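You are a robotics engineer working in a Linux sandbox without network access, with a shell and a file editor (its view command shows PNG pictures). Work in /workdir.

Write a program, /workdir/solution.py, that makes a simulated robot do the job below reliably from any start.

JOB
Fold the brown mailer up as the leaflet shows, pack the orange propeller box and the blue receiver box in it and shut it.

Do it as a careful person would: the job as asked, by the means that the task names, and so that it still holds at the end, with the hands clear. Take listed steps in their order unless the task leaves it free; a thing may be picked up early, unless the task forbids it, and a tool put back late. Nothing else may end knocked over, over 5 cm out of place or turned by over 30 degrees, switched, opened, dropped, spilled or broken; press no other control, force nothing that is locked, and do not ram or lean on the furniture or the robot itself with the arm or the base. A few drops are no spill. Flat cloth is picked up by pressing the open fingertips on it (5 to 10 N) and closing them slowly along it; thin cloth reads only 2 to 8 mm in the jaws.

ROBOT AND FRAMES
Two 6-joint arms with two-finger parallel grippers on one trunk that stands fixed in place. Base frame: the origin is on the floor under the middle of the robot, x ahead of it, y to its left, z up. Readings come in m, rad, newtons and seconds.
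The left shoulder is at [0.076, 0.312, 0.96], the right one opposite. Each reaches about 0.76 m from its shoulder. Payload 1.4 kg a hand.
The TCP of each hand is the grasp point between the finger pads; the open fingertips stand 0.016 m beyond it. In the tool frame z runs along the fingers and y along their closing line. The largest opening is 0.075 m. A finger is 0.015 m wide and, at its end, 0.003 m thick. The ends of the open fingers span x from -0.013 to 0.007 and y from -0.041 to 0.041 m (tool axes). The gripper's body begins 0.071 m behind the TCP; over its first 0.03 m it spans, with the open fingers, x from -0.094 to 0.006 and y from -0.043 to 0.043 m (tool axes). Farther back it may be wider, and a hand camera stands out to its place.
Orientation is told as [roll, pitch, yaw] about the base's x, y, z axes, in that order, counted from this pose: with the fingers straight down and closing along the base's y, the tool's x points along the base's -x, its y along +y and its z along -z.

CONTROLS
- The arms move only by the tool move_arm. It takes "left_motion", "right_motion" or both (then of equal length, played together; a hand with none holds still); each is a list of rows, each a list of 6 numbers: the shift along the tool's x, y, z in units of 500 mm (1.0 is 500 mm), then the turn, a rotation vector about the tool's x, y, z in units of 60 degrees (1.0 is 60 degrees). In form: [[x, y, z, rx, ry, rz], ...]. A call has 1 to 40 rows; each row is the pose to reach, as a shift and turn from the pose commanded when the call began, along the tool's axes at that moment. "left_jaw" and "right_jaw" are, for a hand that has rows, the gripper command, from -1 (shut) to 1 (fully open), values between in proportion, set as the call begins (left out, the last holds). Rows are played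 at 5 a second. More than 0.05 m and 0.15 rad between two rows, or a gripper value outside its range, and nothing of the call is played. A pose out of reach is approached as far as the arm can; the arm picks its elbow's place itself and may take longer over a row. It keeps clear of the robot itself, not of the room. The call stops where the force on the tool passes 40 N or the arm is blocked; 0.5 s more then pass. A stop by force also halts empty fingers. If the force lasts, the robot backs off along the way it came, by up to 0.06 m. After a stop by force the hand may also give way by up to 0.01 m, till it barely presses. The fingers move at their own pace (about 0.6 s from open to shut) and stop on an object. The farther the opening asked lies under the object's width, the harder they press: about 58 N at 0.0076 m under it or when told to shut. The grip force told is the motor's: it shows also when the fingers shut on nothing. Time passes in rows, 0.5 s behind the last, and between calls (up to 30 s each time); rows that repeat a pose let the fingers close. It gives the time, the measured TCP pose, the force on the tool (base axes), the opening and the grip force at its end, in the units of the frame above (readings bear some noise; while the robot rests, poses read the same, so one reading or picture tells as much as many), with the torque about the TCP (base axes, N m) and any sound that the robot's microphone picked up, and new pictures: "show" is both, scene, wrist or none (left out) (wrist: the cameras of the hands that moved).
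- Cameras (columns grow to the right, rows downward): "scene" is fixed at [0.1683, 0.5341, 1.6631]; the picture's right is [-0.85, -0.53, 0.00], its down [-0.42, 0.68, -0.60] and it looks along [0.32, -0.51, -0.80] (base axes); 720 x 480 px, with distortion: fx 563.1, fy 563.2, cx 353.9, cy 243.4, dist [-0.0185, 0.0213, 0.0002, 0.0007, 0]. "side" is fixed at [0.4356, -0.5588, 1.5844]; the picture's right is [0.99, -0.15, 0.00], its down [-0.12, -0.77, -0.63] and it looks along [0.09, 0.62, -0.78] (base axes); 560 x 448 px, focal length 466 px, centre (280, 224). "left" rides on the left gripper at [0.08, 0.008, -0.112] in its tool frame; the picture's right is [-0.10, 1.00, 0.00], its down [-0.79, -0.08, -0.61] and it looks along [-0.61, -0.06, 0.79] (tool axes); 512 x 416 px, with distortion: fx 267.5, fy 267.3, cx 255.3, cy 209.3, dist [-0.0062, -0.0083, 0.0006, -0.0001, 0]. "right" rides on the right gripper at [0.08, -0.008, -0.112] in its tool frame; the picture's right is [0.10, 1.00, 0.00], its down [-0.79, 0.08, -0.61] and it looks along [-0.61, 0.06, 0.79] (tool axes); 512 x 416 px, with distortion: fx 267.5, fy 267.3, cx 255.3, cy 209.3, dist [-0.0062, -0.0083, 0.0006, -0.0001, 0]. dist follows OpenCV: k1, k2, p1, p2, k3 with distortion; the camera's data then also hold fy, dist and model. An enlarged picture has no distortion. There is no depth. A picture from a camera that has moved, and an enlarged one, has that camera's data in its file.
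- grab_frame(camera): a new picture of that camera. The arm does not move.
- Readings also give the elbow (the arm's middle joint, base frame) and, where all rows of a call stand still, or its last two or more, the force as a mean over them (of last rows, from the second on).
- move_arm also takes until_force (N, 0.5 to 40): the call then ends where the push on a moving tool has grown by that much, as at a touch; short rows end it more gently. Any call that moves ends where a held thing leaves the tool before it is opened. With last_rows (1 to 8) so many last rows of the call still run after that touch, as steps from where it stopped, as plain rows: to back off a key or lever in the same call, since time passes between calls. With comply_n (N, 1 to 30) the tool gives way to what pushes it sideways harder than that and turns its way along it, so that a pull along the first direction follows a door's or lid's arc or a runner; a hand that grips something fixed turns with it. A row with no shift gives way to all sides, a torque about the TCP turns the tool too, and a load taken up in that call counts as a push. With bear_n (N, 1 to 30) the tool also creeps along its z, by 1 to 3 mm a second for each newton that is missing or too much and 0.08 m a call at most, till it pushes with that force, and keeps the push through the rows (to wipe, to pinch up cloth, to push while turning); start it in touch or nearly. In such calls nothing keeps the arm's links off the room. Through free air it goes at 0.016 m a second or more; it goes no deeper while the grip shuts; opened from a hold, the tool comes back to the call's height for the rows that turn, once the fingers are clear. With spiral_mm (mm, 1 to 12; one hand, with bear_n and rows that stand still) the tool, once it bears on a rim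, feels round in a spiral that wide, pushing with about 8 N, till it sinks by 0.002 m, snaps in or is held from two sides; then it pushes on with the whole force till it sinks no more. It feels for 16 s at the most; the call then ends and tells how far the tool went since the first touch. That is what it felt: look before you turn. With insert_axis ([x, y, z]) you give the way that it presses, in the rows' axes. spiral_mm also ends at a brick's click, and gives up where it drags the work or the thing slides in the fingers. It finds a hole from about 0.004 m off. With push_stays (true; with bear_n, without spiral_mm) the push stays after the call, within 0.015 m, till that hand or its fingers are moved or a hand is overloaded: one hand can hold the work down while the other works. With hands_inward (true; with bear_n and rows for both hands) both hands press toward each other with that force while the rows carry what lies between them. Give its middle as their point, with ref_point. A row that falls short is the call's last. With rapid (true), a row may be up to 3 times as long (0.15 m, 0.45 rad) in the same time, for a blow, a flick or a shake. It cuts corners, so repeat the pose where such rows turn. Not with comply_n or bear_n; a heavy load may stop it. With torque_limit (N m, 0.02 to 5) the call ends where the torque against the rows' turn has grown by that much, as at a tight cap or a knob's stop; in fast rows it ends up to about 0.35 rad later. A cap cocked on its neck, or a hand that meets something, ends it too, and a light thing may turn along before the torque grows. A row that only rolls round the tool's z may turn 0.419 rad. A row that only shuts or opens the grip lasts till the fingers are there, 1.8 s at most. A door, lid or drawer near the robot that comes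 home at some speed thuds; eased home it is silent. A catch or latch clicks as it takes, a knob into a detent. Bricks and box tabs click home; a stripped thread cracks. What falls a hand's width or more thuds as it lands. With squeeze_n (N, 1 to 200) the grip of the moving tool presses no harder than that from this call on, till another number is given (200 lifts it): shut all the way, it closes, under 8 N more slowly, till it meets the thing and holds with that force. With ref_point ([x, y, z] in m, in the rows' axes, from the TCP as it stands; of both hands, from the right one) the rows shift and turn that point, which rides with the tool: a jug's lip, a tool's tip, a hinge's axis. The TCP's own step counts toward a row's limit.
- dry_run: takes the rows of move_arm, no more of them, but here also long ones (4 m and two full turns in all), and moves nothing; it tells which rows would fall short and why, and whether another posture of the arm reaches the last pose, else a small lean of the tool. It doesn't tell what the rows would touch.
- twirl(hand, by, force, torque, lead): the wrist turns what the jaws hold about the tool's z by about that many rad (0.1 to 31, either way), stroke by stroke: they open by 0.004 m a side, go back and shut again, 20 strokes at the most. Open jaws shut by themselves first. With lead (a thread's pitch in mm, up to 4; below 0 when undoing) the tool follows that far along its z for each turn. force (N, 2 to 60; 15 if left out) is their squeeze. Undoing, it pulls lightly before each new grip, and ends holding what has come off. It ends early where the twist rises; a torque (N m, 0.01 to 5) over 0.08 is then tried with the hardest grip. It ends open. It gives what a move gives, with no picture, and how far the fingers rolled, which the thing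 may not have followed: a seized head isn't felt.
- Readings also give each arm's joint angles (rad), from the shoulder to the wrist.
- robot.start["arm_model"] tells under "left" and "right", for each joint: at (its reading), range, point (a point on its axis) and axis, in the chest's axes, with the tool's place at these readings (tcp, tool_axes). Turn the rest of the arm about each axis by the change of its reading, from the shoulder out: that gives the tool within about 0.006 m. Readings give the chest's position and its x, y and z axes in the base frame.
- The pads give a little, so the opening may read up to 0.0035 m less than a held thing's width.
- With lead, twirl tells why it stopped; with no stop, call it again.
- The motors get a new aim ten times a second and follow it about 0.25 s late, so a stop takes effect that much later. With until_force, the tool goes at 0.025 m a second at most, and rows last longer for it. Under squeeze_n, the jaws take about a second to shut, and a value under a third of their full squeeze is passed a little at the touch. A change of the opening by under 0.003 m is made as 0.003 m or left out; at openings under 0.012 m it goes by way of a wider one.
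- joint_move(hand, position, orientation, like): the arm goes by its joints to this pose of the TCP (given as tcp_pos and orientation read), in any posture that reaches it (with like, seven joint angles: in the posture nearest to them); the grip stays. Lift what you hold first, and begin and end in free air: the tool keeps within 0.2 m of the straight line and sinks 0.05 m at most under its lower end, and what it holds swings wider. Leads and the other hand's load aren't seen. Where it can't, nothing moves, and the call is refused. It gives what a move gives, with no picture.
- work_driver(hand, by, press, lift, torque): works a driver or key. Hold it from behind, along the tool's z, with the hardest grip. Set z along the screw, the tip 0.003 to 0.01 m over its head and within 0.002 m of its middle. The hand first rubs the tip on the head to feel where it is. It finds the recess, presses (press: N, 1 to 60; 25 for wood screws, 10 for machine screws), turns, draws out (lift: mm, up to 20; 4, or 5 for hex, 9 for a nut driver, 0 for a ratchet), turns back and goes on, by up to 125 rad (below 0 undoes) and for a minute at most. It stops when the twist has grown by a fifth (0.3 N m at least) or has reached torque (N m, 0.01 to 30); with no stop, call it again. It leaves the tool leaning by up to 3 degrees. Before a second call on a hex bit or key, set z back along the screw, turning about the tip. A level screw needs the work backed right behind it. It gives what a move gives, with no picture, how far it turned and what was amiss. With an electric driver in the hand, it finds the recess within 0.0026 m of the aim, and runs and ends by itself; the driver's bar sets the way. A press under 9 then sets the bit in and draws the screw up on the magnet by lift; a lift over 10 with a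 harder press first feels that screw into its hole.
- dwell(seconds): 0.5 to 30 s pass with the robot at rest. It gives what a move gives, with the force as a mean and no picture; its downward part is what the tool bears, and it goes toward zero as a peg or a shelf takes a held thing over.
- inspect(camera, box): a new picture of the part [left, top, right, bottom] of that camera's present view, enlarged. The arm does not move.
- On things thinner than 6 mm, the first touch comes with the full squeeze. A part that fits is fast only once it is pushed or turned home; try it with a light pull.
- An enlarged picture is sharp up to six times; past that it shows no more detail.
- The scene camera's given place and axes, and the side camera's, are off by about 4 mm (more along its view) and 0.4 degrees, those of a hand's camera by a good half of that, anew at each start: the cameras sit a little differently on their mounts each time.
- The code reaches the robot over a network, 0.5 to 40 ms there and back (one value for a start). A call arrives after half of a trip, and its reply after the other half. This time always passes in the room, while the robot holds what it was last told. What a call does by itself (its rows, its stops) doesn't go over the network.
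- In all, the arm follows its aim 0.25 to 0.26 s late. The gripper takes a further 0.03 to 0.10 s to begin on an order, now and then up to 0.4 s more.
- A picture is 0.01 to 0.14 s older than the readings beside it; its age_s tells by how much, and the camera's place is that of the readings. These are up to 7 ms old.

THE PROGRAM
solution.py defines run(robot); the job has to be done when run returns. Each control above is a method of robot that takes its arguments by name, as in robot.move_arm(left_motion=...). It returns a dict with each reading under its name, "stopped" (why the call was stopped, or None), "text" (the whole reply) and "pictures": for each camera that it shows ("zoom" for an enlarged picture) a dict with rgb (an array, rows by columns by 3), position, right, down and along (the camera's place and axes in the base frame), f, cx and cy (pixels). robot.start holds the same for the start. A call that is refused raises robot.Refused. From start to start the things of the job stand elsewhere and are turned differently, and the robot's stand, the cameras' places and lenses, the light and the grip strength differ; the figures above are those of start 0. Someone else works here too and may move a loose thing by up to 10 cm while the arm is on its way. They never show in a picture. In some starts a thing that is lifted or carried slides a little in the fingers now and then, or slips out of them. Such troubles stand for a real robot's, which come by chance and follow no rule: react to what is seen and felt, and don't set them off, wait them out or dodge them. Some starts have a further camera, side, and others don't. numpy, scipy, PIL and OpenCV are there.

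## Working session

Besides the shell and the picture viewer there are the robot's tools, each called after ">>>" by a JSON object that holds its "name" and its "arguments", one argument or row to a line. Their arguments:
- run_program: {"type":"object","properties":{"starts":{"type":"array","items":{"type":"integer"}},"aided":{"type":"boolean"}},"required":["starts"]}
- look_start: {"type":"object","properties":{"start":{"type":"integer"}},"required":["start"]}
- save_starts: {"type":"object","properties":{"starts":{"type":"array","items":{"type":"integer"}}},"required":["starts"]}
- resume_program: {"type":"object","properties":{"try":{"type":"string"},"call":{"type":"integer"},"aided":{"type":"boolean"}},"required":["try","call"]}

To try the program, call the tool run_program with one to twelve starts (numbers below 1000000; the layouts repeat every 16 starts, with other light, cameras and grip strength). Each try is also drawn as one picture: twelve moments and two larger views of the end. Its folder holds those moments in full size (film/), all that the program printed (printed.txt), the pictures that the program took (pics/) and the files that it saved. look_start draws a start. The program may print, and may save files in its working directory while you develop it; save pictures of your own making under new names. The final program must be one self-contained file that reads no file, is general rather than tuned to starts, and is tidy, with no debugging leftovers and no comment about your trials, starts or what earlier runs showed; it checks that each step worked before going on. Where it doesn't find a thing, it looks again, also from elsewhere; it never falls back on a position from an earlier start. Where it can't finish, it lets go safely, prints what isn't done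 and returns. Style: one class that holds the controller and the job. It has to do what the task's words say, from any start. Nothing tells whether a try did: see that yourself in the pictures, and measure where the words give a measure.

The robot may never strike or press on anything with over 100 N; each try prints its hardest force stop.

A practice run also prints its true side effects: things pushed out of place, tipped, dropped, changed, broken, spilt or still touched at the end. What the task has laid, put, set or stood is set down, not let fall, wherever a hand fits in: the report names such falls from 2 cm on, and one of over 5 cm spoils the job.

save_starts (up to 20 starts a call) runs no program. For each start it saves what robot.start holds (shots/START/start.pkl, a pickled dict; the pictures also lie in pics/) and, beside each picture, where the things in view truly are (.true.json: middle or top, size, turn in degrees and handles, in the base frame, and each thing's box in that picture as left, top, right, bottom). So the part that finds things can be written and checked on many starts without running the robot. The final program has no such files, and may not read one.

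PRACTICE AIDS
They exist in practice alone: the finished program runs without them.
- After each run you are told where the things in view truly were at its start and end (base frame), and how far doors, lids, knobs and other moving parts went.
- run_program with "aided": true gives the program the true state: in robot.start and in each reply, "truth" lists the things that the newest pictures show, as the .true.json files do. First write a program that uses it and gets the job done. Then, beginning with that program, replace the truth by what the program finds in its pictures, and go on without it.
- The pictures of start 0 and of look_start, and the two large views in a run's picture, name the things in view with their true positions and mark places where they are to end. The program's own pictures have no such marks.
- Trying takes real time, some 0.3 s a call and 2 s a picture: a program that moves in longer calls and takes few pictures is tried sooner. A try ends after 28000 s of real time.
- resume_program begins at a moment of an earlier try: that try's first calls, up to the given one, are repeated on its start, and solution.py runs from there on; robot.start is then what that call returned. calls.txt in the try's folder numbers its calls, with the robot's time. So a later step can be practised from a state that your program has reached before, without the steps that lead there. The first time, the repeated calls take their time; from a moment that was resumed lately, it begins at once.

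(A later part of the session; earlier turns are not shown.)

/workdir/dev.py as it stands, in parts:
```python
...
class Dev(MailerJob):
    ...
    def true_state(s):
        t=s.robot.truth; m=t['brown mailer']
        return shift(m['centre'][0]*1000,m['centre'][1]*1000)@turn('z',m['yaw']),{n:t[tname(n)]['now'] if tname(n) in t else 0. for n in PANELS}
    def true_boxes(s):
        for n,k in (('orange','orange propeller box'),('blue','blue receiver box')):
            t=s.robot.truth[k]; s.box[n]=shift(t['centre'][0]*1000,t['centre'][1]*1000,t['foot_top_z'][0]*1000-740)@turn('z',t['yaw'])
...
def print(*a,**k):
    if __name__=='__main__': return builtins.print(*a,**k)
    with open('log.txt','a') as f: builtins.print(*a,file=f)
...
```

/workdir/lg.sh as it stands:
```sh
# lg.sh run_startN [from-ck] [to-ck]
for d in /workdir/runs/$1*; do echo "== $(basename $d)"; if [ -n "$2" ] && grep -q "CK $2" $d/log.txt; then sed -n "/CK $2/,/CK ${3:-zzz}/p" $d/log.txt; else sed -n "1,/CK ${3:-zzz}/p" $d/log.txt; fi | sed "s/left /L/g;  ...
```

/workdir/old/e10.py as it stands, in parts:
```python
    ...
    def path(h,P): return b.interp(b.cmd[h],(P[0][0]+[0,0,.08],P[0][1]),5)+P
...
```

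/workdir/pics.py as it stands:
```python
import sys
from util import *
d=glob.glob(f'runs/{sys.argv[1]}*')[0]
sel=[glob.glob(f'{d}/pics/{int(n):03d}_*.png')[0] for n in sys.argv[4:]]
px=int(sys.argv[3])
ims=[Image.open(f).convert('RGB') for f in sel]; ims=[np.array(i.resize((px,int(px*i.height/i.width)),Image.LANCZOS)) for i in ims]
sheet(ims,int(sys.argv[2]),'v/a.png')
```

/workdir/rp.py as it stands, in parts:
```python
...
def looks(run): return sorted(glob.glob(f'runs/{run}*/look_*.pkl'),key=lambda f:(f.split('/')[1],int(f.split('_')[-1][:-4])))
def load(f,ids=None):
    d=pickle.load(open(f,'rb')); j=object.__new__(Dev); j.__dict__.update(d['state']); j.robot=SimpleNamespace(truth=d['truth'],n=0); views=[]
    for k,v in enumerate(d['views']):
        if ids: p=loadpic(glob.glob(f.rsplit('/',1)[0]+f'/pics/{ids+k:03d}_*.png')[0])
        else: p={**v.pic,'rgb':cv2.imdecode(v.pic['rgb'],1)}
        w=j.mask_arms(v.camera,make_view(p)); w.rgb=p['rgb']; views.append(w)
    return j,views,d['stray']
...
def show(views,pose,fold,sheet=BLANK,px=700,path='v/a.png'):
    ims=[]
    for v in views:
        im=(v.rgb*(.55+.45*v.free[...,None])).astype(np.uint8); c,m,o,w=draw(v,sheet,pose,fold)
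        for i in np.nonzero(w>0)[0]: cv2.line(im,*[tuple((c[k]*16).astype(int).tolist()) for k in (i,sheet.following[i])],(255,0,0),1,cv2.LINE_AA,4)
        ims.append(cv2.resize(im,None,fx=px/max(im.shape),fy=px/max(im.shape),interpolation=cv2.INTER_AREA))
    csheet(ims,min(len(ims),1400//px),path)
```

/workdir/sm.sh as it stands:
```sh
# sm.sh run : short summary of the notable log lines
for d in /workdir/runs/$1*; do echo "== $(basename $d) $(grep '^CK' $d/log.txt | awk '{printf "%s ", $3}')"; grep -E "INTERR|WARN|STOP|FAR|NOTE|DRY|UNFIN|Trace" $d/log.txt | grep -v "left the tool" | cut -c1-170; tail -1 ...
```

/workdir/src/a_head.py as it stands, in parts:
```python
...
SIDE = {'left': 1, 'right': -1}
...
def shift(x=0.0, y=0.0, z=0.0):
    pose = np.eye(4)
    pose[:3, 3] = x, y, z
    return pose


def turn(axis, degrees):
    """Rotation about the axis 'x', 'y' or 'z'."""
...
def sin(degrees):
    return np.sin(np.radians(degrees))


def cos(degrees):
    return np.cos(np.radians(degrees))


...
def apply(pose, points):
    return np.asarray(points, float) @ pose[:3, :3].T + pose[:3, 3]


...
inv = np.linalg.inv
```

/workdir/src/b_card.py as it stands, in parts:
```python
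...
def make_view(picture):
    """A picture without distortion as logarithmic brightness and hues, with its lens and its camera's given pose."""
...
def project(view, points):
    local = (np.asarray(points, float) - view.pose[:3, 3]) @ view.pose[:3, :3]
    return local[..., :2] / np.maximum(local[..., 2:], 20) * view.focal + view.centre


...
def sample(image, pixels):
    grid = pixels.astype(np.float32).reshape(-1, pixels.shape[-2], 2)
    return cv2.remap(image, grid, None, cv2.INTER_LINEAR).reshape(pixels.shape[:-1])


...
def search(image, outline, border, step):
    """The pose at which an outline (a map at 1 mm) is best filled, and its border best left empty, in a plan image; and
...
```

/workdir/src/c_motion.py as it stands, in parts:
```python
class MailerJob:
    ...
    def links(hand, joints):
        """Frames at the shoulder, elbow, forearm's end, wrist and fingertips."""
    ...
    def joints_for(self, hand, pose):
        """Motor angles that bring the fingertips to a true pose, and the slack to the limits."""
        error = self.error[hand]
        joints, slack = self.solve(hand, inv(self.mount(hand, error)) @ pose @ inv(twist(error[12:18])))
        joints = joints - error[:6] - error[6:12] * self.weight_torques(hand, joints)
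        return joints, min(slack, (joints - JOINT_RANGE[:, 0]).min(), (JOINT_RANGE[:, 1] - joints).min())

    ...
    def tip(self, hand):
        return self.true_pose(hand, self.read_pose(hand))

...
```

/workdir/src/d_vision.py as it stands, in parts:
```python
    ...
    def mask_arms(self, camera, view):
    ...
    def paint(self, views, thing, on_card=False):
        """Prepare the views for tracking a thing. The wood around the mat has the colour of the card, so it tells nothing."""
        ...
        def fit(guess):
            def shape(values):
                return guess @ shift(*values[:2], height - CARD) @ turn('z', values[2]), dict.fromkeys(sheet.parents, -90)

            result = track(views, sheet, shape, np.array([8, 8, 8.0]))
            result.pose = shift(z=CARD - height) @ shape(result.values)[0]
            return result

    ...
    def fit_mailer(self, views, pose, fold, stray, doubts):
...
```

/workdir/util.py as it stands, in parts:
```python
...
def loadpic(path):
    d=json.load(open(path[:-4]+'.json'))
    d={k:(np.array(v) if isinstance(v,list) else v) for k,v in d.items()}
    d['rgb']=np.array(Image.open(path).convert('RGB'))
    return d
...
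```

```bash
cd /workdir; sh sm.sh 105; sh lg.sh 105_start139 roll_sides | head -90
```

```text
== 105_start139 53 91 219 292 461 505 608 
FAR 93 left [-19.9   4.5   0.6] [-4.  2.  5.]
FAR 94 left [-20.8   6.9   0.4] [-5.  2.  6.]
FAR 104 left [-26.4  15.3  -0.9] [-6.  4.  6.]
FAR 105 left [-26.2  16.   -0.8] [-5.  3.  6.]
FAR 115 left [-20.1   6.5   0.4] [-3. -0.  6.]
FAR 116 left [-20.3   9.    0.5] [-5.  1.  7.]
FAR 126 left [-20.3   5.7   0.3] [-5.  1.  6.]
FAR 127 left [-21.5   8.2   0.4] [-5.  2.  6.]
FAR 137 left [-20.4   5.    0.3] [-5.  1.  6.]
FAR 138 left [-21.8   7.8   0.4] [-6.  1.  6.]
STOP 641 stopped in row 9 (left hand): the force on the tool passed its limit at 45 N (the readings are from after the stop); the commanded pose is now the mea
UNFINISHED the blue box is not packed
 lid: -19  tuck: 5  Ltop: 96  Linner: 84 == 105_start154 54 109 196 273 405 455 544 607 685 716 806 
FAR 111 left [20.3 -3.2 -1.7] [ 5. -1.  7.]
FAR 112 left [24.7 -7.8 -1.9] [ 5. -1.  9.]
FAR 122 left [23.   1.1 -1.6] [4. 0. 8.]
FAR 123 left [28.  -2.4 -1.5] [ 6. -1.  8.]
FAR 133 left [22.4  4.4 -1.4] [5. 1. 6.]
FAR 134 left [25.5  3.2 -1.5] [4. 1. 8.]
{'blue': ('-1,-12,2', 180), 'orange': ('-3,30,2', 0)}
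== 105_start157 53 108 223 293 420 462 554 625 709 737 825 
FAR 110 left [ 21.5 -18.7  -1.9] [ 3. -3.  9.]
FAR 111 left [ 24.9 -22.3  -2. ] [ 4. -3.  7.]
{'blue': ('0,-17,2', -179), 'orange': ('4,26,2', 0)}
== 105_start158 55 123 252 324 496 540 642 706 784 815 905 
FAR 128 left [ 19.2 -18.7  -4.1] [ 3. -5.  8.]
FAR 140 right [35.   3.5 -1. ] [ 4. -1.  7.]
FAR 141 right [35.9  6.7 -0.9] [4. 0. 7.]
FAR 151 right [28.2 10.2 -0.8] [4. 2. 7.]
FAR 152 right [31.5 10.6 -0.8] [4. 1. 7.]
FAR 162 right [19.6  6.8 -2. ] [4. 2. 8.]
FAR 163 right [23.7  7.8 -2.1] [4. 3. 8.]
{'blue': ('-2,-11,2', -180), 'orange': ('0,31,2', 0)}
== 105_start139
CK roll_sides 608 t 1048.6
614 packed orange 0,0,0,0
619 box orange 75.38 0.45 [1.7 0.6] 0
622 box orange 83.95 0.28 [1.3 4.5] 0
627 packed orange 0,0,0,0
632 box orange 56.96 0.38 [2.3 0.5] -1
635 box orange 109.82 0.34 [2.2 0.2] 0
638 gripped orange l -358,16,8 e -4,0,2 F -1,0,5 w 40 box 1,-3,-2 tilt 0
640 over orange l 0,4,79 e 0,-2,0 F -2,-1,-2 w 40 box 0,-1,-3 tilt 1
STOP 641 stopped in row 9 (Lhand): the force on the tool passed its limit at 45 N (the readings are from after the stop); the commanded pose is now th
642 down orange l -3,8,62 e 0,0,0 F -2,-2,6 w 40 box 14,0,-9 tilt 68
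651 moved 35,11,-13 [<lambda>, packed, watch]
651 look eici 0.06 [-49.4 -25.3] 20 {lid: -8, Ltop: -6, Linner: 7}
659 look eici 0.44 [-0.9 -1.2] 0 {Ltop: -6, Linner: 7}
659 packed orange 0,0,0,0
671 look eici 0.46 [-0.8 -0.2] 0 {Ltop: -6, Linner: 7}
676 box orange 81.13 0.39 [-0.8 -0.5] -1
679 box orange 107.49 0.32 [-1.   0.7] -1
682 gripped orange l -132,-96,6 e -4,-7,0 F -1,-1,1 w 37 box -10,0,-1 tilt 180
684 over orange l 0,0,77 e 0,-6,-3 F -1,-2,0 w 36 box -10,0,-1 tilt 178
686 down orange l 3,1,8 e 3,-5,1 F -2,-2,5 w 37 box -10,2,-2 tilt 178
692 spread orange l -1,-20,6 e -1,-7,-2 F 0,0,1 w 36 | 88 | 1,-2,-12,0 box -13,42,-3 tilt 180
694 pushed orange l -2,-16,6 e -2,-9,-2 F 0,-2,1 w 36 | 89 | 2,1,-12,0 box -14,42,-3 tilt 180
700 moved 0,0,-12 [<lambda>, packed, watch]
700 look eici 0.46 [-1.3 -1.4] 1 {Ltop: -6, Linner: 6}
700 packed orange 131,97,105,61
705 look eici 0.47 [-1.4 -1.5] 0 {Ltop: -6, Linner: 6}
705 packed blue 0,0,0,0
710 box blue 70.42 0.49 [ 2.3 -1.3] 0
721 look eici 0.48 [-0.6 -1.4] 0 {Ltop: -6, Linner: 6}
721 packed blue 0,0,0,0
726 box blue 88.97 0.38 [ 1.1 -2.8] 1
729 box blue 92.22 0.47 [ 1.1 -1.5] 1
739 look eici 0.45 [-0.9 -1.7] 1 {Ltop: -6, Linner: 6}
739 packed blue 0,0,0,0
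744 box blue 85.71 0.47 [0.4 0.1] 1
747 box blue 89.99 0.48 [ 0.9 -0.7] 0
757 look eici 0.47 [-0.6 -1.4] 1 {Ltop: -6, Linner: 6}
757 packed blue 0,0,0,0
762 box blue 85.47 0.46 [ 0.3 -0.2] 1
765 box blue 91.79 0.46 [ 1.  -0.5] 0
775 look eici 0.47 [-1.  -1.4] 1 {Ltop: -6, Linner: 6}
775 packed blue 0,0,0,0
780 box blue 85.24 0.45 [ 0.7 -0.6] 1
783 box blue 92.59 0.48 [ 1.5 -0.9] 1
793 look eici 0.45 [-0.9 -1.6] 1 {Ltop: -6, Linner: 6}
793 packed blue 0,0,0,0
798 box blue 84.81 0.47 [ 0.8 -0.6] 1
801 box blue 92.88 0.47 [ 1.5 -1. ] 1
811 look eici 0.47 [-0.7 -1.4] 1 {Ltop: -6, Linner: 6}
811 packed blue 0,0,0,0
UNFINISHED the blue box is not packed
{front: 89, back: 90, lid: -19, tuck: 5, Lfront ear: 89, Lback ear: 89, Louter: 90, Ltop: 96, Linner: 84, Rfront ear: 89, Rback ear: 89, Router: 90, R
```

```bash
cd /workdir && sed -n 1,135p src/f_steps.py; grep -h "left the tool" runs/105*/log.txt | cut -c1-260 | head -8; grep -c "left the tool" runs/105*/log.txt
```

```text
    # ---------------------------------------------------------------- sliding the mailer

    def slide(self, tracks):
        """Press the shut fingertips on a thing at the first point of each hand's track and draw it along the rest. The soft
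        arms trail their aim, so the aim leads, and at the end it makes up for what is still missing."""
        def slack(hand, way):
            gap = min(self.clutter_gap(self.balls(hand, shift(z=-pose[2, 3]) @ pose, 0)) for pose in way[::3])
            return min(0.1, gap / 200, self.reachable(hand, way[::3] + [shift(z=70) @ way[-1]]))

        def best_way(hand, lean):
            track, ahead = tracks[hand], np.gradient(tracks[hand], axis=0)
            ahead /= np.linalg.norm(ahead, axis=1, keepdims=True) + 0.1
            points = np.vstack([track[[0] * 4], track + 13 * ahead, track[-1] + 25 * ahead[-1]]) + [0, 0, 1.5]
            return max(([hand_pose(point, SIDE[hand] * camera, lean) for point in points] for camera in (120, 90, 150, 65, 180)),
                       key=lambda way: slack(hand, way))

        ways = max(({hand: best_way(hand, lean) for hand in tracks} for lean in (0, 8, 16, 28, 40)),
                   key=lambda ways: min(slack(*pair) for pair in ways.items()))
        bearing = {'bear_n': 6, 'insert_axis': (-ways[min(ways)][0][2, :3]).tolist()}
        self.travel({hand: shift(z=4) @ way[0] for hand, way in ways.items()}, dict.fromkeys(ways, 0))
        self.play({hand: way[:-1] + way[-2:-1] for hand, way in ways.items()}, **bearing)
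        missing = {hand: np.clip(track[-1] - self.tip(hand)[:3, 3], -20, 20)[:2] for hand, track in tracks.items()}
        self.glide({hand: [shift(*missing[hand]) @ self.aim[hand]] for hand in tracks}, pace=5, rest=2, **bearing)
        for lift in (60, 30, 30):
            if min(self.tip(hand)[2, 3] - track[-1, 2] for hand, track in tracks.items()) < 18:
                self.glide({hand: [shift(z=lift) @ self.aim[hand]] for hand in tracks})
        for hand in tracks:
            self.resync(hand)

    def places_toward(self, goal, pivot, share, count):
        """Poses of the mailer on a share of the way to the goal, turning about the pivot."""
        way = apply(goal, pivot) - apply(self.mailer, pivot)
        swing = wrap(heading(goal[:, 0]) - heading(self.mailer[:, 0]))
        return [shift(*way * min(1, 2 * k if share < 1 else k)) @ self.mailer @ shift(*pivot) @ turn('z', swing * k)
                @ inv(shift(*pivot)) for k in np.linspace(0, share, count)]

    def placed(self, goal, slack=1.0):
        off = inv(goal) @ self.mailer
        return np.hypot(*off[:2, 3]) < 15 * slack and abs(heading(off[:, 0])) < 6 * slack

    def slide_blank(self, goal):
        """Draw and turn the flat blank with both hands to a pose in which both arms can work on it."""
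        rows, columns = np.nonzero(cv2.distanceTransform(np.uint8(BLANK.chart >= 0), cv2.DIST_L2, 3)[::10, ::10] > 24)
        spots = np.c_[columns * 10 - 300, rows * 10 - 300, np.full(len(rows), CARD)]

        def usable(share):
            tracks = np.stack([apply(place, spots) for place in self.places_toward(goal, [0, 48, 0], share, 26)], 1)
            return {hand: tracks[(tracks[..., 0].min(1) > max(270, self.mat[0, 0] + 5)) &
                                 (np.hypot(tracks[..., 0] - 60, tracks[..., 1] - 300 * side).max(1) < 505)]
                    for hand, side in SIDE.items()}

        for _ in self.until(lambda: self.placed(goal), 'the blank would not slide into place', 16):
            swing = abs(wrap(heading(goal[:, 0]) - heading(self.mailer[:, 0])))
            for share in np.array([1, 0.6]) / np.ceil(swing / 60 + 0.01):
                tracks = usable(share)
                apart = tracks['left'][:, None, ::5] - tracks['right'][None, :, ::5]
                score = np.minimum(apart[..., 1].min(2), 270) - 0.05 * np.abs(apart[..., 0]).max(2)
                if score.size and score.max() > 222:
                    left, right = np.unravel_index(score.argmax(), score.shape)
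                    self.slide({'left': tracks['left'][left], 'right': tracks['right'][right]})
                    self.mailer = self.places_toward(goal, [0, 48, 0], share, 2)[-1]
                    break
            else:
                way = apply(goal, [0, 48, 0]) - apply(self.mailer, [0, 48, 0])
                starts = apply(self.mailer, spots)
                starts = starts[np.minimum(starts[:, 0], starts[:, 0] + way[0]) > max(270, self.mat[0, 0] + 5)]
                far = {hand: np.hypot(starts[:, 0] - 60, starts[:, 1] - 300 * side) for hand, side in SIDE.items()}
                hand = min(far, key=lambda hand: far[hand].min())
                start = starts[(np.maximum(far[hand], 470) + 0.1 * np.linalg.norm(starts - self.mailer[:3, 3], axis=1)).argmin()]
                self.park(OTHER[hand])
                self.slide({hand: start + np.outer(np.linspace(0, 1, 26), way)})
                self.mailer = shift(*way) @ self.mailer
            self.watch(*SIDE, stray=30)

    def park(self, *hands):
        away = {hand: self.parked(hand) for hand in hands if np.abs(self.aim[hand] - self.parked(hand)).max() > 1}
        if away:
            self.travel(away)

    # ---------------------------------------------------------------- folding

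    def crease(self, panel):
        """Frame on the table under a panel's crease in the flat blank, x pointing away from the middle."""
        return self.mailer @ BLANK.creases[panel][0]

    def across(self, crease, pad, out, lean, reach):
        """A hand that closes across a crease, its camera toward the robot and its fingers swung outward by `out`. The
        point `pad` lies on the closing line at the fingertips, `reach` outward of the middle."""
        side = -np.sign(crease[0, 1])
        middle = np.array(pad) - reach * np.array([cos(out), 0, sin(out)])
        return crease @ hand_pose(middle, 90 * side, lean, -side * out)

    def hand_at(self, panel):
        """The hand on whose side a panel lies."""
        return 'left' if self.crease(panel)[1, 0] > 0 else 'right'

    def loosen(self, panel, ahead, length, lean, swing):
        """Raise a flat flap a little, so far `ahead` of its middle: one fingertip bears inside the crease while the other
        takes the flap's edge and swings it up."""
        hand, crease = self.hand_at(panel), self.crease(panel)
        along = ahead * np.sign(crease[0, 1])
        self.travel({hand: self.across(crease, [length + 5.5, along, 6], -0.8, lean, 37.5)}, {hand: 75})
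        with suppress(InterruptedError):
            self.press(hand, 20)
            self.move(hand, jaw=0, rest=7, squeeze_n=12)
            self.press(hand, 24)
            width, depth = self.opening(hand), self.aim[hand][2, 3] + 1
            inner = (inv(crease) @ self.tip(hand))[0, 3] - width / 2
            for out in range(3, swing + 1, 3):
                if self.opening(hand) > length:
                    self.move(hand, self.across(crease, [inner, along, depth], out, lean, -width / 2), pace=6, rest=0)
                    depth -= np.clip((27 - self.push(hand)) / 4, -1, 2)
            self.robot.dwell(seconds=4)
        self.say('loosened',hand[0],[panel],((0,0,0),200))
        self.move(hand, shift(z=2) @ self.tip(hand), jaw=75, rest=4, squeeze_n=200)
        self.rise(hand, 40, rest=0)
        self.expect(panel, 10, 6)

    def hold(self, hand, pose, force):
        """Bear on the floor with shut fingers. That may draw the mailer along, so the other hand's camera looks again."""
        self.travel({hand: shift(z=7) @ pose}, {hand: 0})
        self.press(hand, force)
        self.look(OTHER[hand])

    def ramp(self, crease, angle, radius, along, out, beyond, width, lean=12):
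        """The outer finger's pad on a flap's edge that stands at an angle, the fingertip `beyond` it."""
        edge = [radius * cos(angle), along, CARD + radius * sin(angle)]
        return self.across(crease, edge, out, lean, width / 2) @ shift(z=beyond)

    def fold_front(self):
        hand = self.hand_at('front')
        self.hold(OTHER[hand], self.across(self.crease('front'), [-87, 0, CARD], 32, 12, 0), 14)
        crease = self.crease('front')
        along = 22 * np.sign(crease[0, 1])
runs/105_start139/log.txt:0
runs/105_start154/log.txt:0
runs/105_start157/log.txt:0
runs/105_start158/log.txt:0
```

```bash
cd /workdir && ls runs/105_start139/pics/*.png | sed 's/.*\///; s/.png//' | sort -n | awk -F_ '$1>640 && $1<715' | tr '\n' ' '
```

```text
645_zoom 648_zoom 652_zoom 655_right 656_zoom 657_zoom 660_left 661_right 662_zoom 663_zoom 665_scene 666_right 667_left 668_side 671_left 673_left 674_right 675_zoom 676_zoom 678_scene 679_right 680_left 681_side 684_left 687_zoom 689_zoom 691_zoom 697_left 698_right 699_zoom 700_zoom 701_left 702_right 703_zoom 704_zoom 705_left 706_right 707_zoom 708_zoom 
```

```bash
cd /workdir && python pics.py 105_start139 5 280 665 667 671 673 678 680 684 687 689 691; sed -n 135,345p src/f_steps.py | grep -v "self.say\|P=\[" | grep -n "def steer" -A48
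```

```text
64:    def steer(self, goal, slack=1.0):
65-        """Take the front wall between the fingers and draw the mailer to a pose."""
66-        if self.placed(goal, slack):
67-            return
68-        for _ in self.until(lambda: self.placed(goal), 'the mailer would not turn into place', 6):
69-            lid = self.obstacles([])
70-            lid = lid[np.abs(lid[:, 2]) > 70]
71-            grips = [(hand, hand_pose([30 * side, -51 - 45 * cos(self.fold['front']), 34], 90 - 90 * side, lean))
72-                     for hand in SIDE for side in (1, -1) for lean in (0, 15, 30)]
73-            grips = [(hand, grip) for hand, grip in grips if self.mailer[1, 1] * SIDE[hand] < 0.5
74-                     and self.apart(self.balls(hand, self.mailer @ grip, 44), lid) > 3
75-                     and self.reachable(hand, [self.mailer @ grip]) > 0.05]
76-            if not grips:
77-                return
78-            for share in (1, 0.6, 0.3):
79-                places = self.places_toward(goal, [0, 0, 0], share, 25)
80-                slacks = [min(self.reachable(hand, [shift(z=z) @ place @ grip for place in places[::6] for z in (0, 60)]),
81-                              0.05 + self.apart(self.balls(hand, self.mailer @ grip, 44), lid) / 60) for hand, grip in grips]
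82-                if max(slacks) > 0.05:
83-                    break
84-            hand, grip = grips[np.argmax(slacks)]
85-            self.park(OTHER[hand])
86-            self.travel({hand: shift(z=50) @ self.mailer @ grip}, {hand: 44})
87-            self.move(hand, self.mailer @ grip, pace=10)
88-            self.move(hand, jaw=0, rest=5)
89-            self.move(hand, *[shift(z=2.5) @ place @ grip for place in places], places[-1] @ grip, pace=8, rest=2)
90-            self.move(hand, jaw=30, rest=4)
91-            self.rise(hand, 60)
92-            self.mailer = places[-1]
93-            self.watch(*SIDE, stray=14)
94-
95-    def beside(self, hand, point, lean, out, reach=0.0):
96-        """A hand at its own end of the mailer, closing along X, with the camera toward the robot and the wrist tilted
97-        outward. The point's X counts outward; it lies on the closing line, `reach` inward of the fingertips' middle."""
98-        x, y, z = point
99-        side = SIDE[hand]
100-        return self.at([-side * (x + reach * cos(out)), y, z - reach * sin(out)], -90, lean, side * out)
101-
102-    def hold_floor(self, hand, y=0):
103-        if self.tip(hand)[2, 3] > 15:
104-            self.stand_by(OTHER[hand], out=110)
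105-            self.hold(hand, self.beside(hand, [14, y, CARD], 24, 22), 22)
106-
107-    def fold_ear(self, hand, wall):
108-        """Sweep an ear inward with the shut fingertips, low down so that its wall hardly gives."""
109-        ear, last = f'{hand} {wall} ear', 146
110-
111-        def pose(angle, behind=6):
112-            give = np.interp(angle, [90, 150], [0, 6])
```

View /workdir/v/a.png

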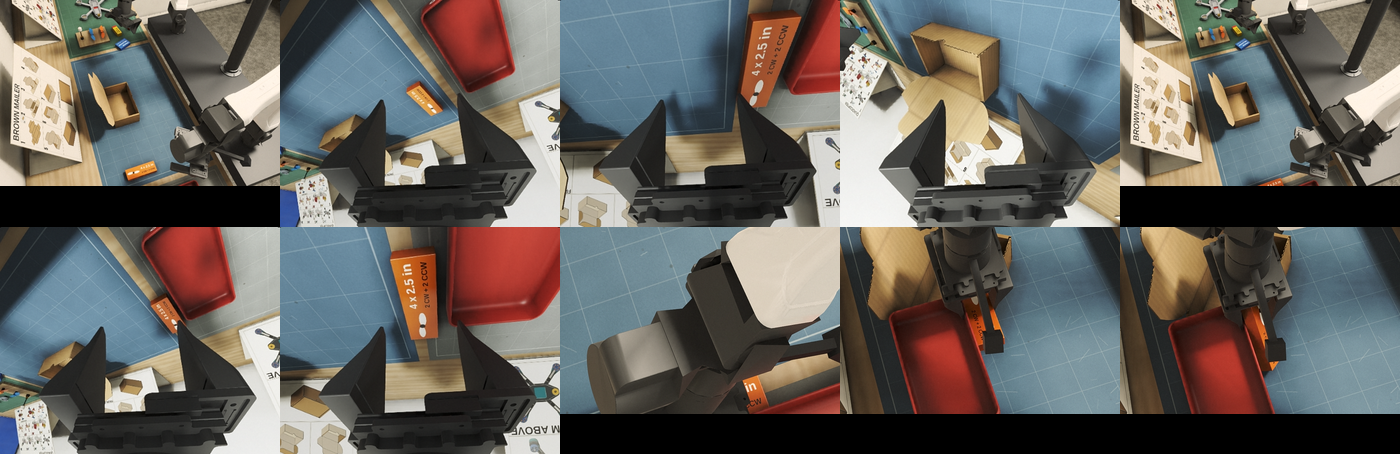

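```bash
cd /workdir && grep -n "BOXES =" -A3 src/b_card.py; cat rp.py; sh lg.sh 105_start157 roll_sides pack | head -30; python - <<'EOF'
import pickle,glob,numpy as np
exec(open('rp.py').read())
for d in ['runs/105_start139','runs/105_start157','runs/105_start158','runs/105_start154']:
    o=pickle.load(open(d+'/ck_prepare.pkl','rb')); t=o['_truth']; m=o['mat']
    print(d,m.ravel())
    for n,v in t.items():
        if 'mailer' in n or 'box' in n: continue
        c=np.array(v['centre'])*1000; s=np.array(v['size'])*1000; a=np.radians(v['yaw'])
        hy=abs(np.sin(a))*s[0]/2+abs(np.cos(a))*s[1]/2; hx=abs(np.cos(a))*s[0]/2+abs(np.sin(a))*s[1]/2
        g=max(c[1]-hy-m[1,1],m[0,1]-c[1]-hy)
        if g<130 and d.endswith('139'): print('  ',n,'gap',round(g),'x',round(c[0]-hx-m[0,0]),round(c[0]+hx-m[0,0]),'top',round(c[2]+s[2]/2-740))
        elif 'tray' in n or 'peg' in n: print('  ',n,round(g))
EOF
```

```text
60:BOXES = {'orange': np.array([110.0, 38, 17]), 'blue': np.array([66.0, 46, 17])}
61-BOX_SHEETS = {name: make_sheet(box_panels(size)) for name, size in BOXES.items()}
62-
63-
exec(open('off.py').read())
from util import loadpic,sheet as csheet
import time,json
def looks(run): return sorted(glob.glob(f'runs/{run}*/look_*.pkl'),key=lambda f:(f.split('/')[1],int(f.split('_')[-1][:-4])))
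def load(f,ids=None):
    d=pickle.load(open(f,'rb')); j=object.__new__(Dev); j.__dict__.update(d['state']); j.robot=SimpleNamespace(truth=d['truth'],n=0); views=[]
    for k,v in enumerate(d['views']):
        if ids: p=loadpic(glob.glob(f.rsplit('/',1)[0]+f'/pics/{ids+k:03d}_*.png')[0])
        else: p={**v.pic,'rgb':cv2.imdecode(v.pic['rgb'],1)}
        w=j.mask_arms(v.camera,make_view(p)); w.rgb=p['rgb']; views.append(w)
    return j,views,d['stray']
def errs(j,pose,fold,lim=3.5):
    M,f=j.true_state(); D=inv(M)@pose
    return D[:2,3],round(heading(D[:,0])),{n.replace('left ','L').replace('right ','R'):(round(fold[n]),round(f[n])) for n in f if abs(fold[n]-f[n])>lim}
def show(views,pose,fold,sheet=BLANK,px=700,path='v/a.png'):
    ims=[]
    for v in views:
        im=(v.rgb*(.55+.45*v.free[...,None])).astype(np.uint8); c,m,o,w=draw(v,sheet,pose,fold)
        for i in np.nonzero(w>0)[0]: cv2.line(im,*[tuple((c[k]*16).astype(int).tolist()) for k in (i,sheet.following[i])],(255,0,0),1,cv2.LINE_AA,4)
        ims.append(cv2.resize(im,None,fx=px/max(im.shape),fy=px/max(im.shape),interpolation=cv2.INTER_AREA))
    csheet(ims,min(len(ims),1400//px),path)
== 105_start157
CK roll_sides 554 t 960.0
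559 look eic 0.36 [-4.5 -0.1] -1 
565 look eic 0.36 [-4.4 -0.1] 0 
565 packed orange 0,0,0
570 box orange 49.03 0.33 [-2.4  9.5] 0
573 box orange 79.55 0.33 [-1.6  6.7] 0
576 gripped orange l -274,-76,6 e -1,-1,0 F 0,0,0 w 37 box -3,-5,-1 tilt 0
578 over orange l 0,4,81 e 0,-2,2 F 1,1,0 w 37 box -7,1,3 tilt 0
580 down orange l 0,4,10 e 0,-2,3 F 1,2,5 w 37 box -6,1,2 tilt 0
586 spread orange l 0,-13,10 e 0,0,2 F 1,0,0 w 36 | 89 | 3,-1,1,0 box -6,43,3 tilt 0
588 pushed orange l 0,-7,9 e 0,0,1 F -1,-2,1 w 36 | 89 | 3,3,-1,0 box -7,41,3 tilt 0
593 look eic 0.37 [-4.4 -0.1] 0 
599 look eic 0.37 [-4.4 -0.1] 0 
599 packed orange 120,109,2
603 look eic 0.42 [-5.4 -0.5] 0 
603 packed blue 0,0,0
608 box blue 50.12 0.45 [2.6 6.6] 0
611 box blue 112.91 0.34 [1.3 2.9] 0
614 gripped blue r 307,-131,4 e 0,0,-2 F -1,0,0 w 64 box -4,-2,-4 tilt 0
616 over blue r 0,-19,79 e 0,1,-1 F 0,-1,0 w 64 box 2,-6,-7 tilt 0
619 down blue r 1,-2,7 e 1,0,-1 F 1,-3,0 w 64 box 2,-4,-7 tilt 1
625 look eic 0.38 [-5.1 -0.8] -1 
625 packed blue 46,63,17
CK pack 625 t 1075.1
runs/105_start139 [ 176. -372.  588.  300.]
   scrap tray gap 45 x 98 288 top 30
   yellow flight battery gap 106 x 113 153 top 20
   orange propeller gap 91 x 199 227 top 32
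   quadcopter motor gap 129 x 39 77 top 28
   blue propeller gap 92 x 257 279 top 32
runs/105_start157 [ 224. -424.  636.  248.]
   scrap tray 47
runs/105_start158 [ 328. -432.  740.  240.]
   scrap tray 55
   long peg board 73
runs/105_start154 [ 324. -284.  736.  388.]
   long peg board 71
   scrap tray 57
```

```bash
cd /workdir && for f in runs/105*/log.txt runs/09[3-8]*/log.txt; do grep -A3 " bow r" $f 2>/dev/null | grep look | head -1 | sed "s/left /L/g; s/right /R/g; s/'//g" | cut -c1-70 | sed "s|^|$(dirname $f | sed 's/.*start//') |"; done; ls -d runs/09[0-9]* runs/08[5-9]* | sed 's/_start.*//' | uniq -c | tr '\n' ' '; sh lg.sh 105_start158 fold_tuck | head -24
```

```text
154 742 look ei 0.34 [3.2 0.8] 0 
157 763 look ec 0.36 [-7.6  0.3] 0 {tuck: 6}
158 842 look ec 0.37 [-3.5 -0.6] 0 
     12 runs/085       8 runs/086       1 runs/087       8 runs/088       8 runs/089       8 runs/090       8 runs/091       8 runs/092       1 runs/093       4 runs/096       4 runs/097       2 runs/098       8 runs/099 == 105_start158
CK fold_tuck 815 t 1409.3
{blue: (-2,-11,2, -180), orange: (0,31,2, 0)}
840 bow r 1,-3,117 e 1,-6,2 F 1,-3,1 w 60 | 31,95 | 1,1,0,0
842 look ec 0.37 [-3.5 -0.6] 0 
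846 look ec 0.36 [-3.5 -0.4] 0 
846 along 35
851 wedged r 2,-2,115 e 0,-4,3 F 0,0,2 w 39 | 31,117 | 4,0,0,0
858 swung r 0,-15,96 e 0,-4,0 F -1,0,2 w 39 | 48,121 | 2,1,0,0
863 swung r 0,-20,69 e -1,-1,-1 F -1,0,0 w 39 | 71,120 | 0,6,0,0
867 73 r 0,-26,70 e 0,1,0 F 0,0,1 w 45 | 69,111 | 1,2,0,0
869 78 r -2,-31,70 e -2,5,2 F 1,-1,2 w 55 | 71,103 | 1,3,0,0
871 84 r -2,-36,69 e -2,5,3 F 0,1,1 w 63 | 77,100 | 1,3,0,0
873 88 r -2,-37,65 e -2,5,1 F 0,-1,2 w 63 | 82,97 | 1,3,0,0
882 flush r -2,-38,56 e -2,4,3 F 2,-2,8 w 63 | 91,88 | 1,3,0,0
884 laid r 1,-42,97 e 1,1,-1 F 0,0,0 w 63 | 91,88 | 1,3,0,0
897 pressed r 0,-32,56 e 0,-1,4 F 0,-1,10 w 0 | 91,88 | 1,2,1,0
900 off r -1,-32,91 e -1,-1,-1 F -1,1,0 w 0 | 91,88 | 1,2,1,0
905 look eici 0.54 [-1.  -1.4] -1 {tuck: 10}
CK shut 905 t 1530.2
{front: 89, back: 91, lid: 91, tuck: 88, Lfront ear: 89, Lback ear: 90, Louter: 90, Ltop: 87, Linner: 92, Lwing: 90, Rfront ear: 89, Rback ear: 89, Ro
```

```bash
cd /workdir && python - <<'EOF'
import re,glob,numpy as np
R=[]
for f in sorted(glob.glob('runs/08[5-9]*/log.txt')+glob.glob('runs/09*/log.txt')+glob.glob('runs/105*/log.txt')):
    st='prepare'; prev=''
    for l in open(f):
        if l.startswith('CK'): st=l.split()[1]
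        m=re.match(r'(\d+) look (\w+) ([\d.]+) \[\s*(\S+)\s+(\S+)\s*\] (-?\d+) ?(.*)',l)
        if m: R.append((float(m[3]),np.hypot(float(m[4]),float(m[5])),abs(int(m[6])),f.split('/')[1],st,m[2],prev[:12],m[7][:50]))
        else: prev=l
for lo,hi in ((0,.15),(.15,.2),(.2,.25),(.25,.3),(.3,.33),(.33,.38),(.38,.45)):
    r=[x for x in R if lo<=x[0]<hi]; bad=[x for x in r if x[1]>14 or x[2]>5]
    print(lo,hi,len(r),'bad',len(bad))
for x in sorted(R):
    if .15<=x[0]<.32 or x[0]>=.32 and (x[1]>14 or x[2]>5): print(x[0],round(x[1]),*x[2:])
EOF
```

```text
0 0.15 30 bad 24
0.15 0.2 12 bad 2
0.2 0.25 3 bad 1
0.25 0.3 6 bad 3
0.3 0.33 4 bad 0
0.33 0.38 57 bad 0
0.38 0.45 143 bad 0
0.15 22 3 085_start15 pack eci 644 moved -3 {'lid': -16, 'tuck': -16}
0.15 25 0 085_start18 pack eci 740 moved -3 {'lid': -26, 'tuck': 26}
0.16 13 1 085_start20 pack eci 743 moved 2, {'lid': -21}
0.17 9 0 085_start20 pack eci 641 moved 1, {'lid': -26, 'tuck': 13, 'left wing': -6}
0.17 11 1 085_start20 pack eci 743 moved 2, {'lid': -22}
0.18 9 0 090_start51 fold_tuck ei 881 swung r  
0.18 10 2 085_start19 pack ici 649 moved 4, {'lid': -21, 'tuck': 10, 'left wing': -6}
0.18 11 3 085_start20 pack eci 675 moved 0, {'lid': -26, 'tuck': 15, 'left wing': 38}
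0.18 12 1 085_start20 pack eci 675 moved 0, {'lid': -24, 'tuck': 9, 'left wing': 38}
0.18 13 1 085_start20 pack eci 709 moved 1, {'lid': -22, 'left wing': -6}
0.19 10 0 090_start51 fold_tuck ei 881 swung r  
0.19 13 1 085_start20 pack eci 709 moved 1, {'lid': -22}
0.21 10 1 085_start19 pack ici 649 moved 4, {'lid': -26, 'tuck': 21}
0.22 12 3 085_start20 pack eci 641 moved 1, {'lid': -21}
0.23 50 1 088_start27 fold_tuck ei 745 INTERRUP {'lid': 22, 'tuck': -19, 'left top': 11, 'left inn
0.25 57 1 088_start27 fold_tuck ei 745 INTERRUP {'lid': 25, 'tuck': -21, 'left top': 11, 'left inn
0.26 23 0 088_start27 fold_tuck eici 745 INTERRUP {'lid': 13, 'tuck': -14, 'left top': 11, 'left inn
0.26 26 0 088_start27 fold_tuck eici 745 INTERRUP {'lid': 14, 'tuck': -16, 'left top': 11, 'left inn
0.28 2 0 085_start15 pack ici 612 moved 1, {'lid': -7, 'tuck': 5}
0.29 1 1 086_start26 pack ici 659 borne l  {'lid': -10}
0.29 2 1 090_start56 fold_tuck ei 801 bow r 0, {'left inner': 5}
0.3 2 1 090_start56 fold_tuck ei 801 bow r 0, {'left inner': 5}
0.31 6 1 091_start72 fold_tuck ei 741 bow r 1, {'tuck': 6}
```

```bash
cd /workdir && cat > t20.py <<'EOF'
exec(open('rp.py').read())
f=[x for x in looks('105_start139')][-1]
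j,_,_=load(f)
ref,_,_=load([x for x in looks('105_start158') if x.endswith('look_842.pkl')][0])
D='runs/104_start139/pics/'
def setpose(j,h,read,w):
    P=read@shift(z=-16)@turn('y',-180)
    j.reply[h+'_tcp_pos']=(P[:3,3]+[0,0,740])/1000; j.reply[h+'_orientation']=Rotation.from_matrix(P[:3,:3]).as_euler('xyz'); j.reply[h+'_grip_width']=w/1000
for a,b in ((745,746),(789,790),(830,831),(875,876)):
    p=[loadpic(glob.glob(D+f'{n:03d}_*.png')[0]) for n in (a,b)]
    v=[make_view(x) for x in p]
    j.mailer=shift(400,-40)@turn('z',-91); j.fold=dict(ref.fold); j.doubt=dict(ref.doubt)
    setpose(j,'left',v[0].given@inv(j.seat['left']),0)
    T=j.mailer@inv(ref.mailer)@ref.tip('right'); setpose(j,'right',j.links('right',j.joints_for('right',T)[0])[-1],60)
    views=[j.mask_arms(c,w) for c,w in zip(('left','scene'),v)]
    for w,x in zip(views,p): w.rgb=x['rgb']
    j.paint(views,'mailer'); fit=j.fit_mailer(views,j.mailer,j.fold,8,j.doubt)
    print(a,round(fit.found,2),fit.values[:3],round(fit.fold['lid']),round(fit.fold['tuck']))
show(views,fit.pose,fit.fold,px=560)
EOF
python t20.py
```

```text
745 0.28 [-4.6 -2.3 -1.1] 36 92
789 0.3 [-3.1 -1.6 -0.2] 37 92
830 0.31 [-2.4 -1.8 -0.4] 36 92
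875 0.3 [-1.2 -1.4  0.7] 36 92
```

View /workdir/v/a.png

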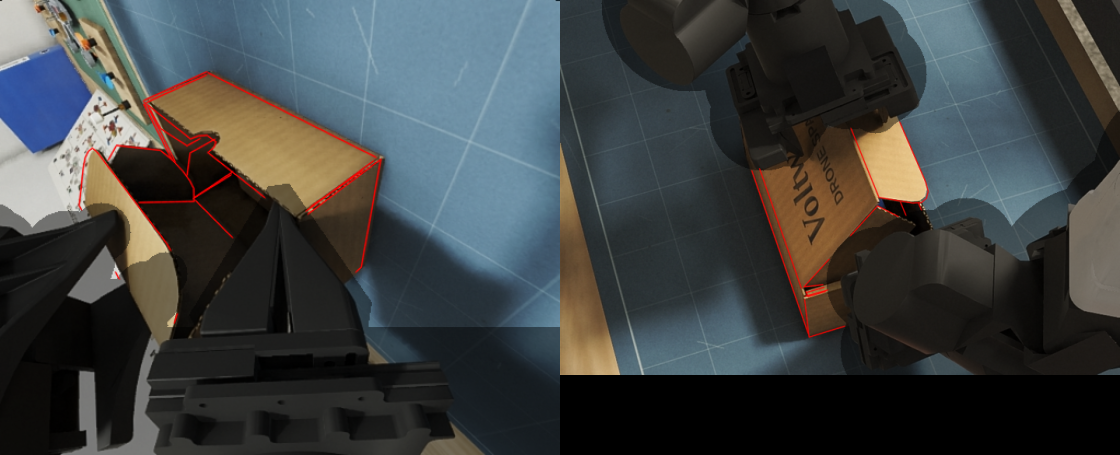

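```bash
cd /workdir && cat > t21.py <<'EOF'
exec(open('rp.py').read())
G=np.mgrid[-78:79:2, -48:49:2, 18:19].reshape(3,-1).T
def measure(j,views):
    views=j.paint(views[:2],'blue',on_card=True); P=apply(j.mailer,G)
    S=np.array([sample(v.colour*v.free,project(v,P))>.5 for v in views]); o=[]
    for s in (S[0],S[1],S.all(0)):
        p=G[s]; o.append((len(p),)+((np.percentile(p[:,0],[3,97]).mean(),np.percentile(p[:,1],95)) if len(p) else (0,0)))
    return ' | '.join('%d x%.0f y%.0f'%x for x in o)
import re
for d in sorted(glob.glob('runs/09[01]_*')+glob.glob('runs/105_start15*')):
    m=re.search(r'CK pack (\d+)',open(d+'/log.txt').read())
    if not m or not os.path.exists(f'{d}/look_{m[1]}.pkl'): continue
    j,views,_=load(f'{d}/look_{m[1]}.pkl'); ck=pickle.load(open(d+'/ck_pack.pkl','rb')); j.mailer=ck['mailer']
    j.true_boxes(); M=j.true_state()[0]; b=(inv(M)@j.box['blue'])[:3,3]
    print(d[5:],'true x%.0f rear %.0f'%(b[0],b[1]+23),measure(j,views))
j,views,_=load('runs/105_start157/look_625.pkl'); D='runs/104_start157/pics/'
for a in (596,608):
    p=[loadpic(glob.glob(D+f'{n:03d}_*.png')[0]) for n in (a,a+1)]; v=[make_view(x) for x in p]
    for h,w in zip(SIDE,v):
        P=w.given@inv(j.seat[h])@shift(z=-16)@turn('y',-180)
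        j.reply[h+'_tcp_pos']=(P[:3,3]+[0,0,740])/1000; j.reply[h+'_orientation']=Rotation.from_matrix(P[:3,:3]).as_euler('xyz')
    views=j.paint([j.mask_arms(h,w) for h,w in zip(SIDE,v)],'mailer')
    for s in (30,8): fit=j.fit_mailer(views,j.mailer,j.fold,s,j.doubt); j.mailer=fit.pose
    print('157 unaided',round(fit.found,2),measure(j,views))
EOF
sed -i 's/^import re$/import re,os/' t21.py; python t21.py
```

```text
090_start35 true x-2 rear 12 344 x-3 y8 | 467 x-1 y8 | 312 x-1 y8
090_start51 true x0 rear 11 370 x-5 y8 | 293 x2 y10 | 225 x-1 y8
090_start52 true x-1 rear 12 476 x-2 y8 | 440 x1 y10 | 395 x0 y8
090_start55 true x-3 rear 12 326 x-6 y8 | 467 x0 y8 | 286 x-3 y8
090_start56 true x-1 rear 0 519 x10 y6 | 489 x-16 y12 | 277 x-3 y8
090_start59 true x-1 rear 12 391 x-2 y8 | 465 x1 y10 | 361 x0 y8
090_start60 true x-0 rear 12 461 x-2 y6 | 290 x3 y8 | 245 x0 y8
090_start62 true x-2 rear 12 457 x-6 y8 | 475 x0 y10 | 405 x-3 y8
091_start64 true x2 rear 11 292 x-2 y8 | 265 x4 y8 | 225 x1 y8
091_start65 true x-4 rear 12 361 x-6 y8 | 385 x-1 y8 | 298 x-3 y8
091_start67 true x5 rear 4 345 x1 y2 | 304 x7 y2 | 276 x5 y2
091_start69 true x-2 rear 11 321 x-4 y8 | 383 x-1 y10 | 269 x-2 y8
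091_start72 true x0 rear 12 471 x-4 y8 | 467 x2 y10 | 399 x-1 y8
091_start73 true x-1 rear 12 319 x-2 y8 | 478 x1 y10 | 297 x0 y8
091_start77 true x-0 rear 11 506 x-3 y8 | 328 x0 y12 | 246 x-1 y8
105_start154 true x-1 rear 12 406 x-5 y6 | 469 x-1 y10 | 369 x-3 y7
105_start157 true x-1 rear 12 346 x-4 y8 | 475 x2 y10 | 308 x-1 y8
105_start158 true x-2 rear 12 550 x-2 y8 | 305 x-0 y8 | 289 x-1 y8
157 unaided 0.38 253 x1 y-6 | 278 x9 y-2 | 196 x5 y-6
157 unaided 0.37 150 x1 y-6 | 278 x10 y-4 | 128 x5 y-6
```

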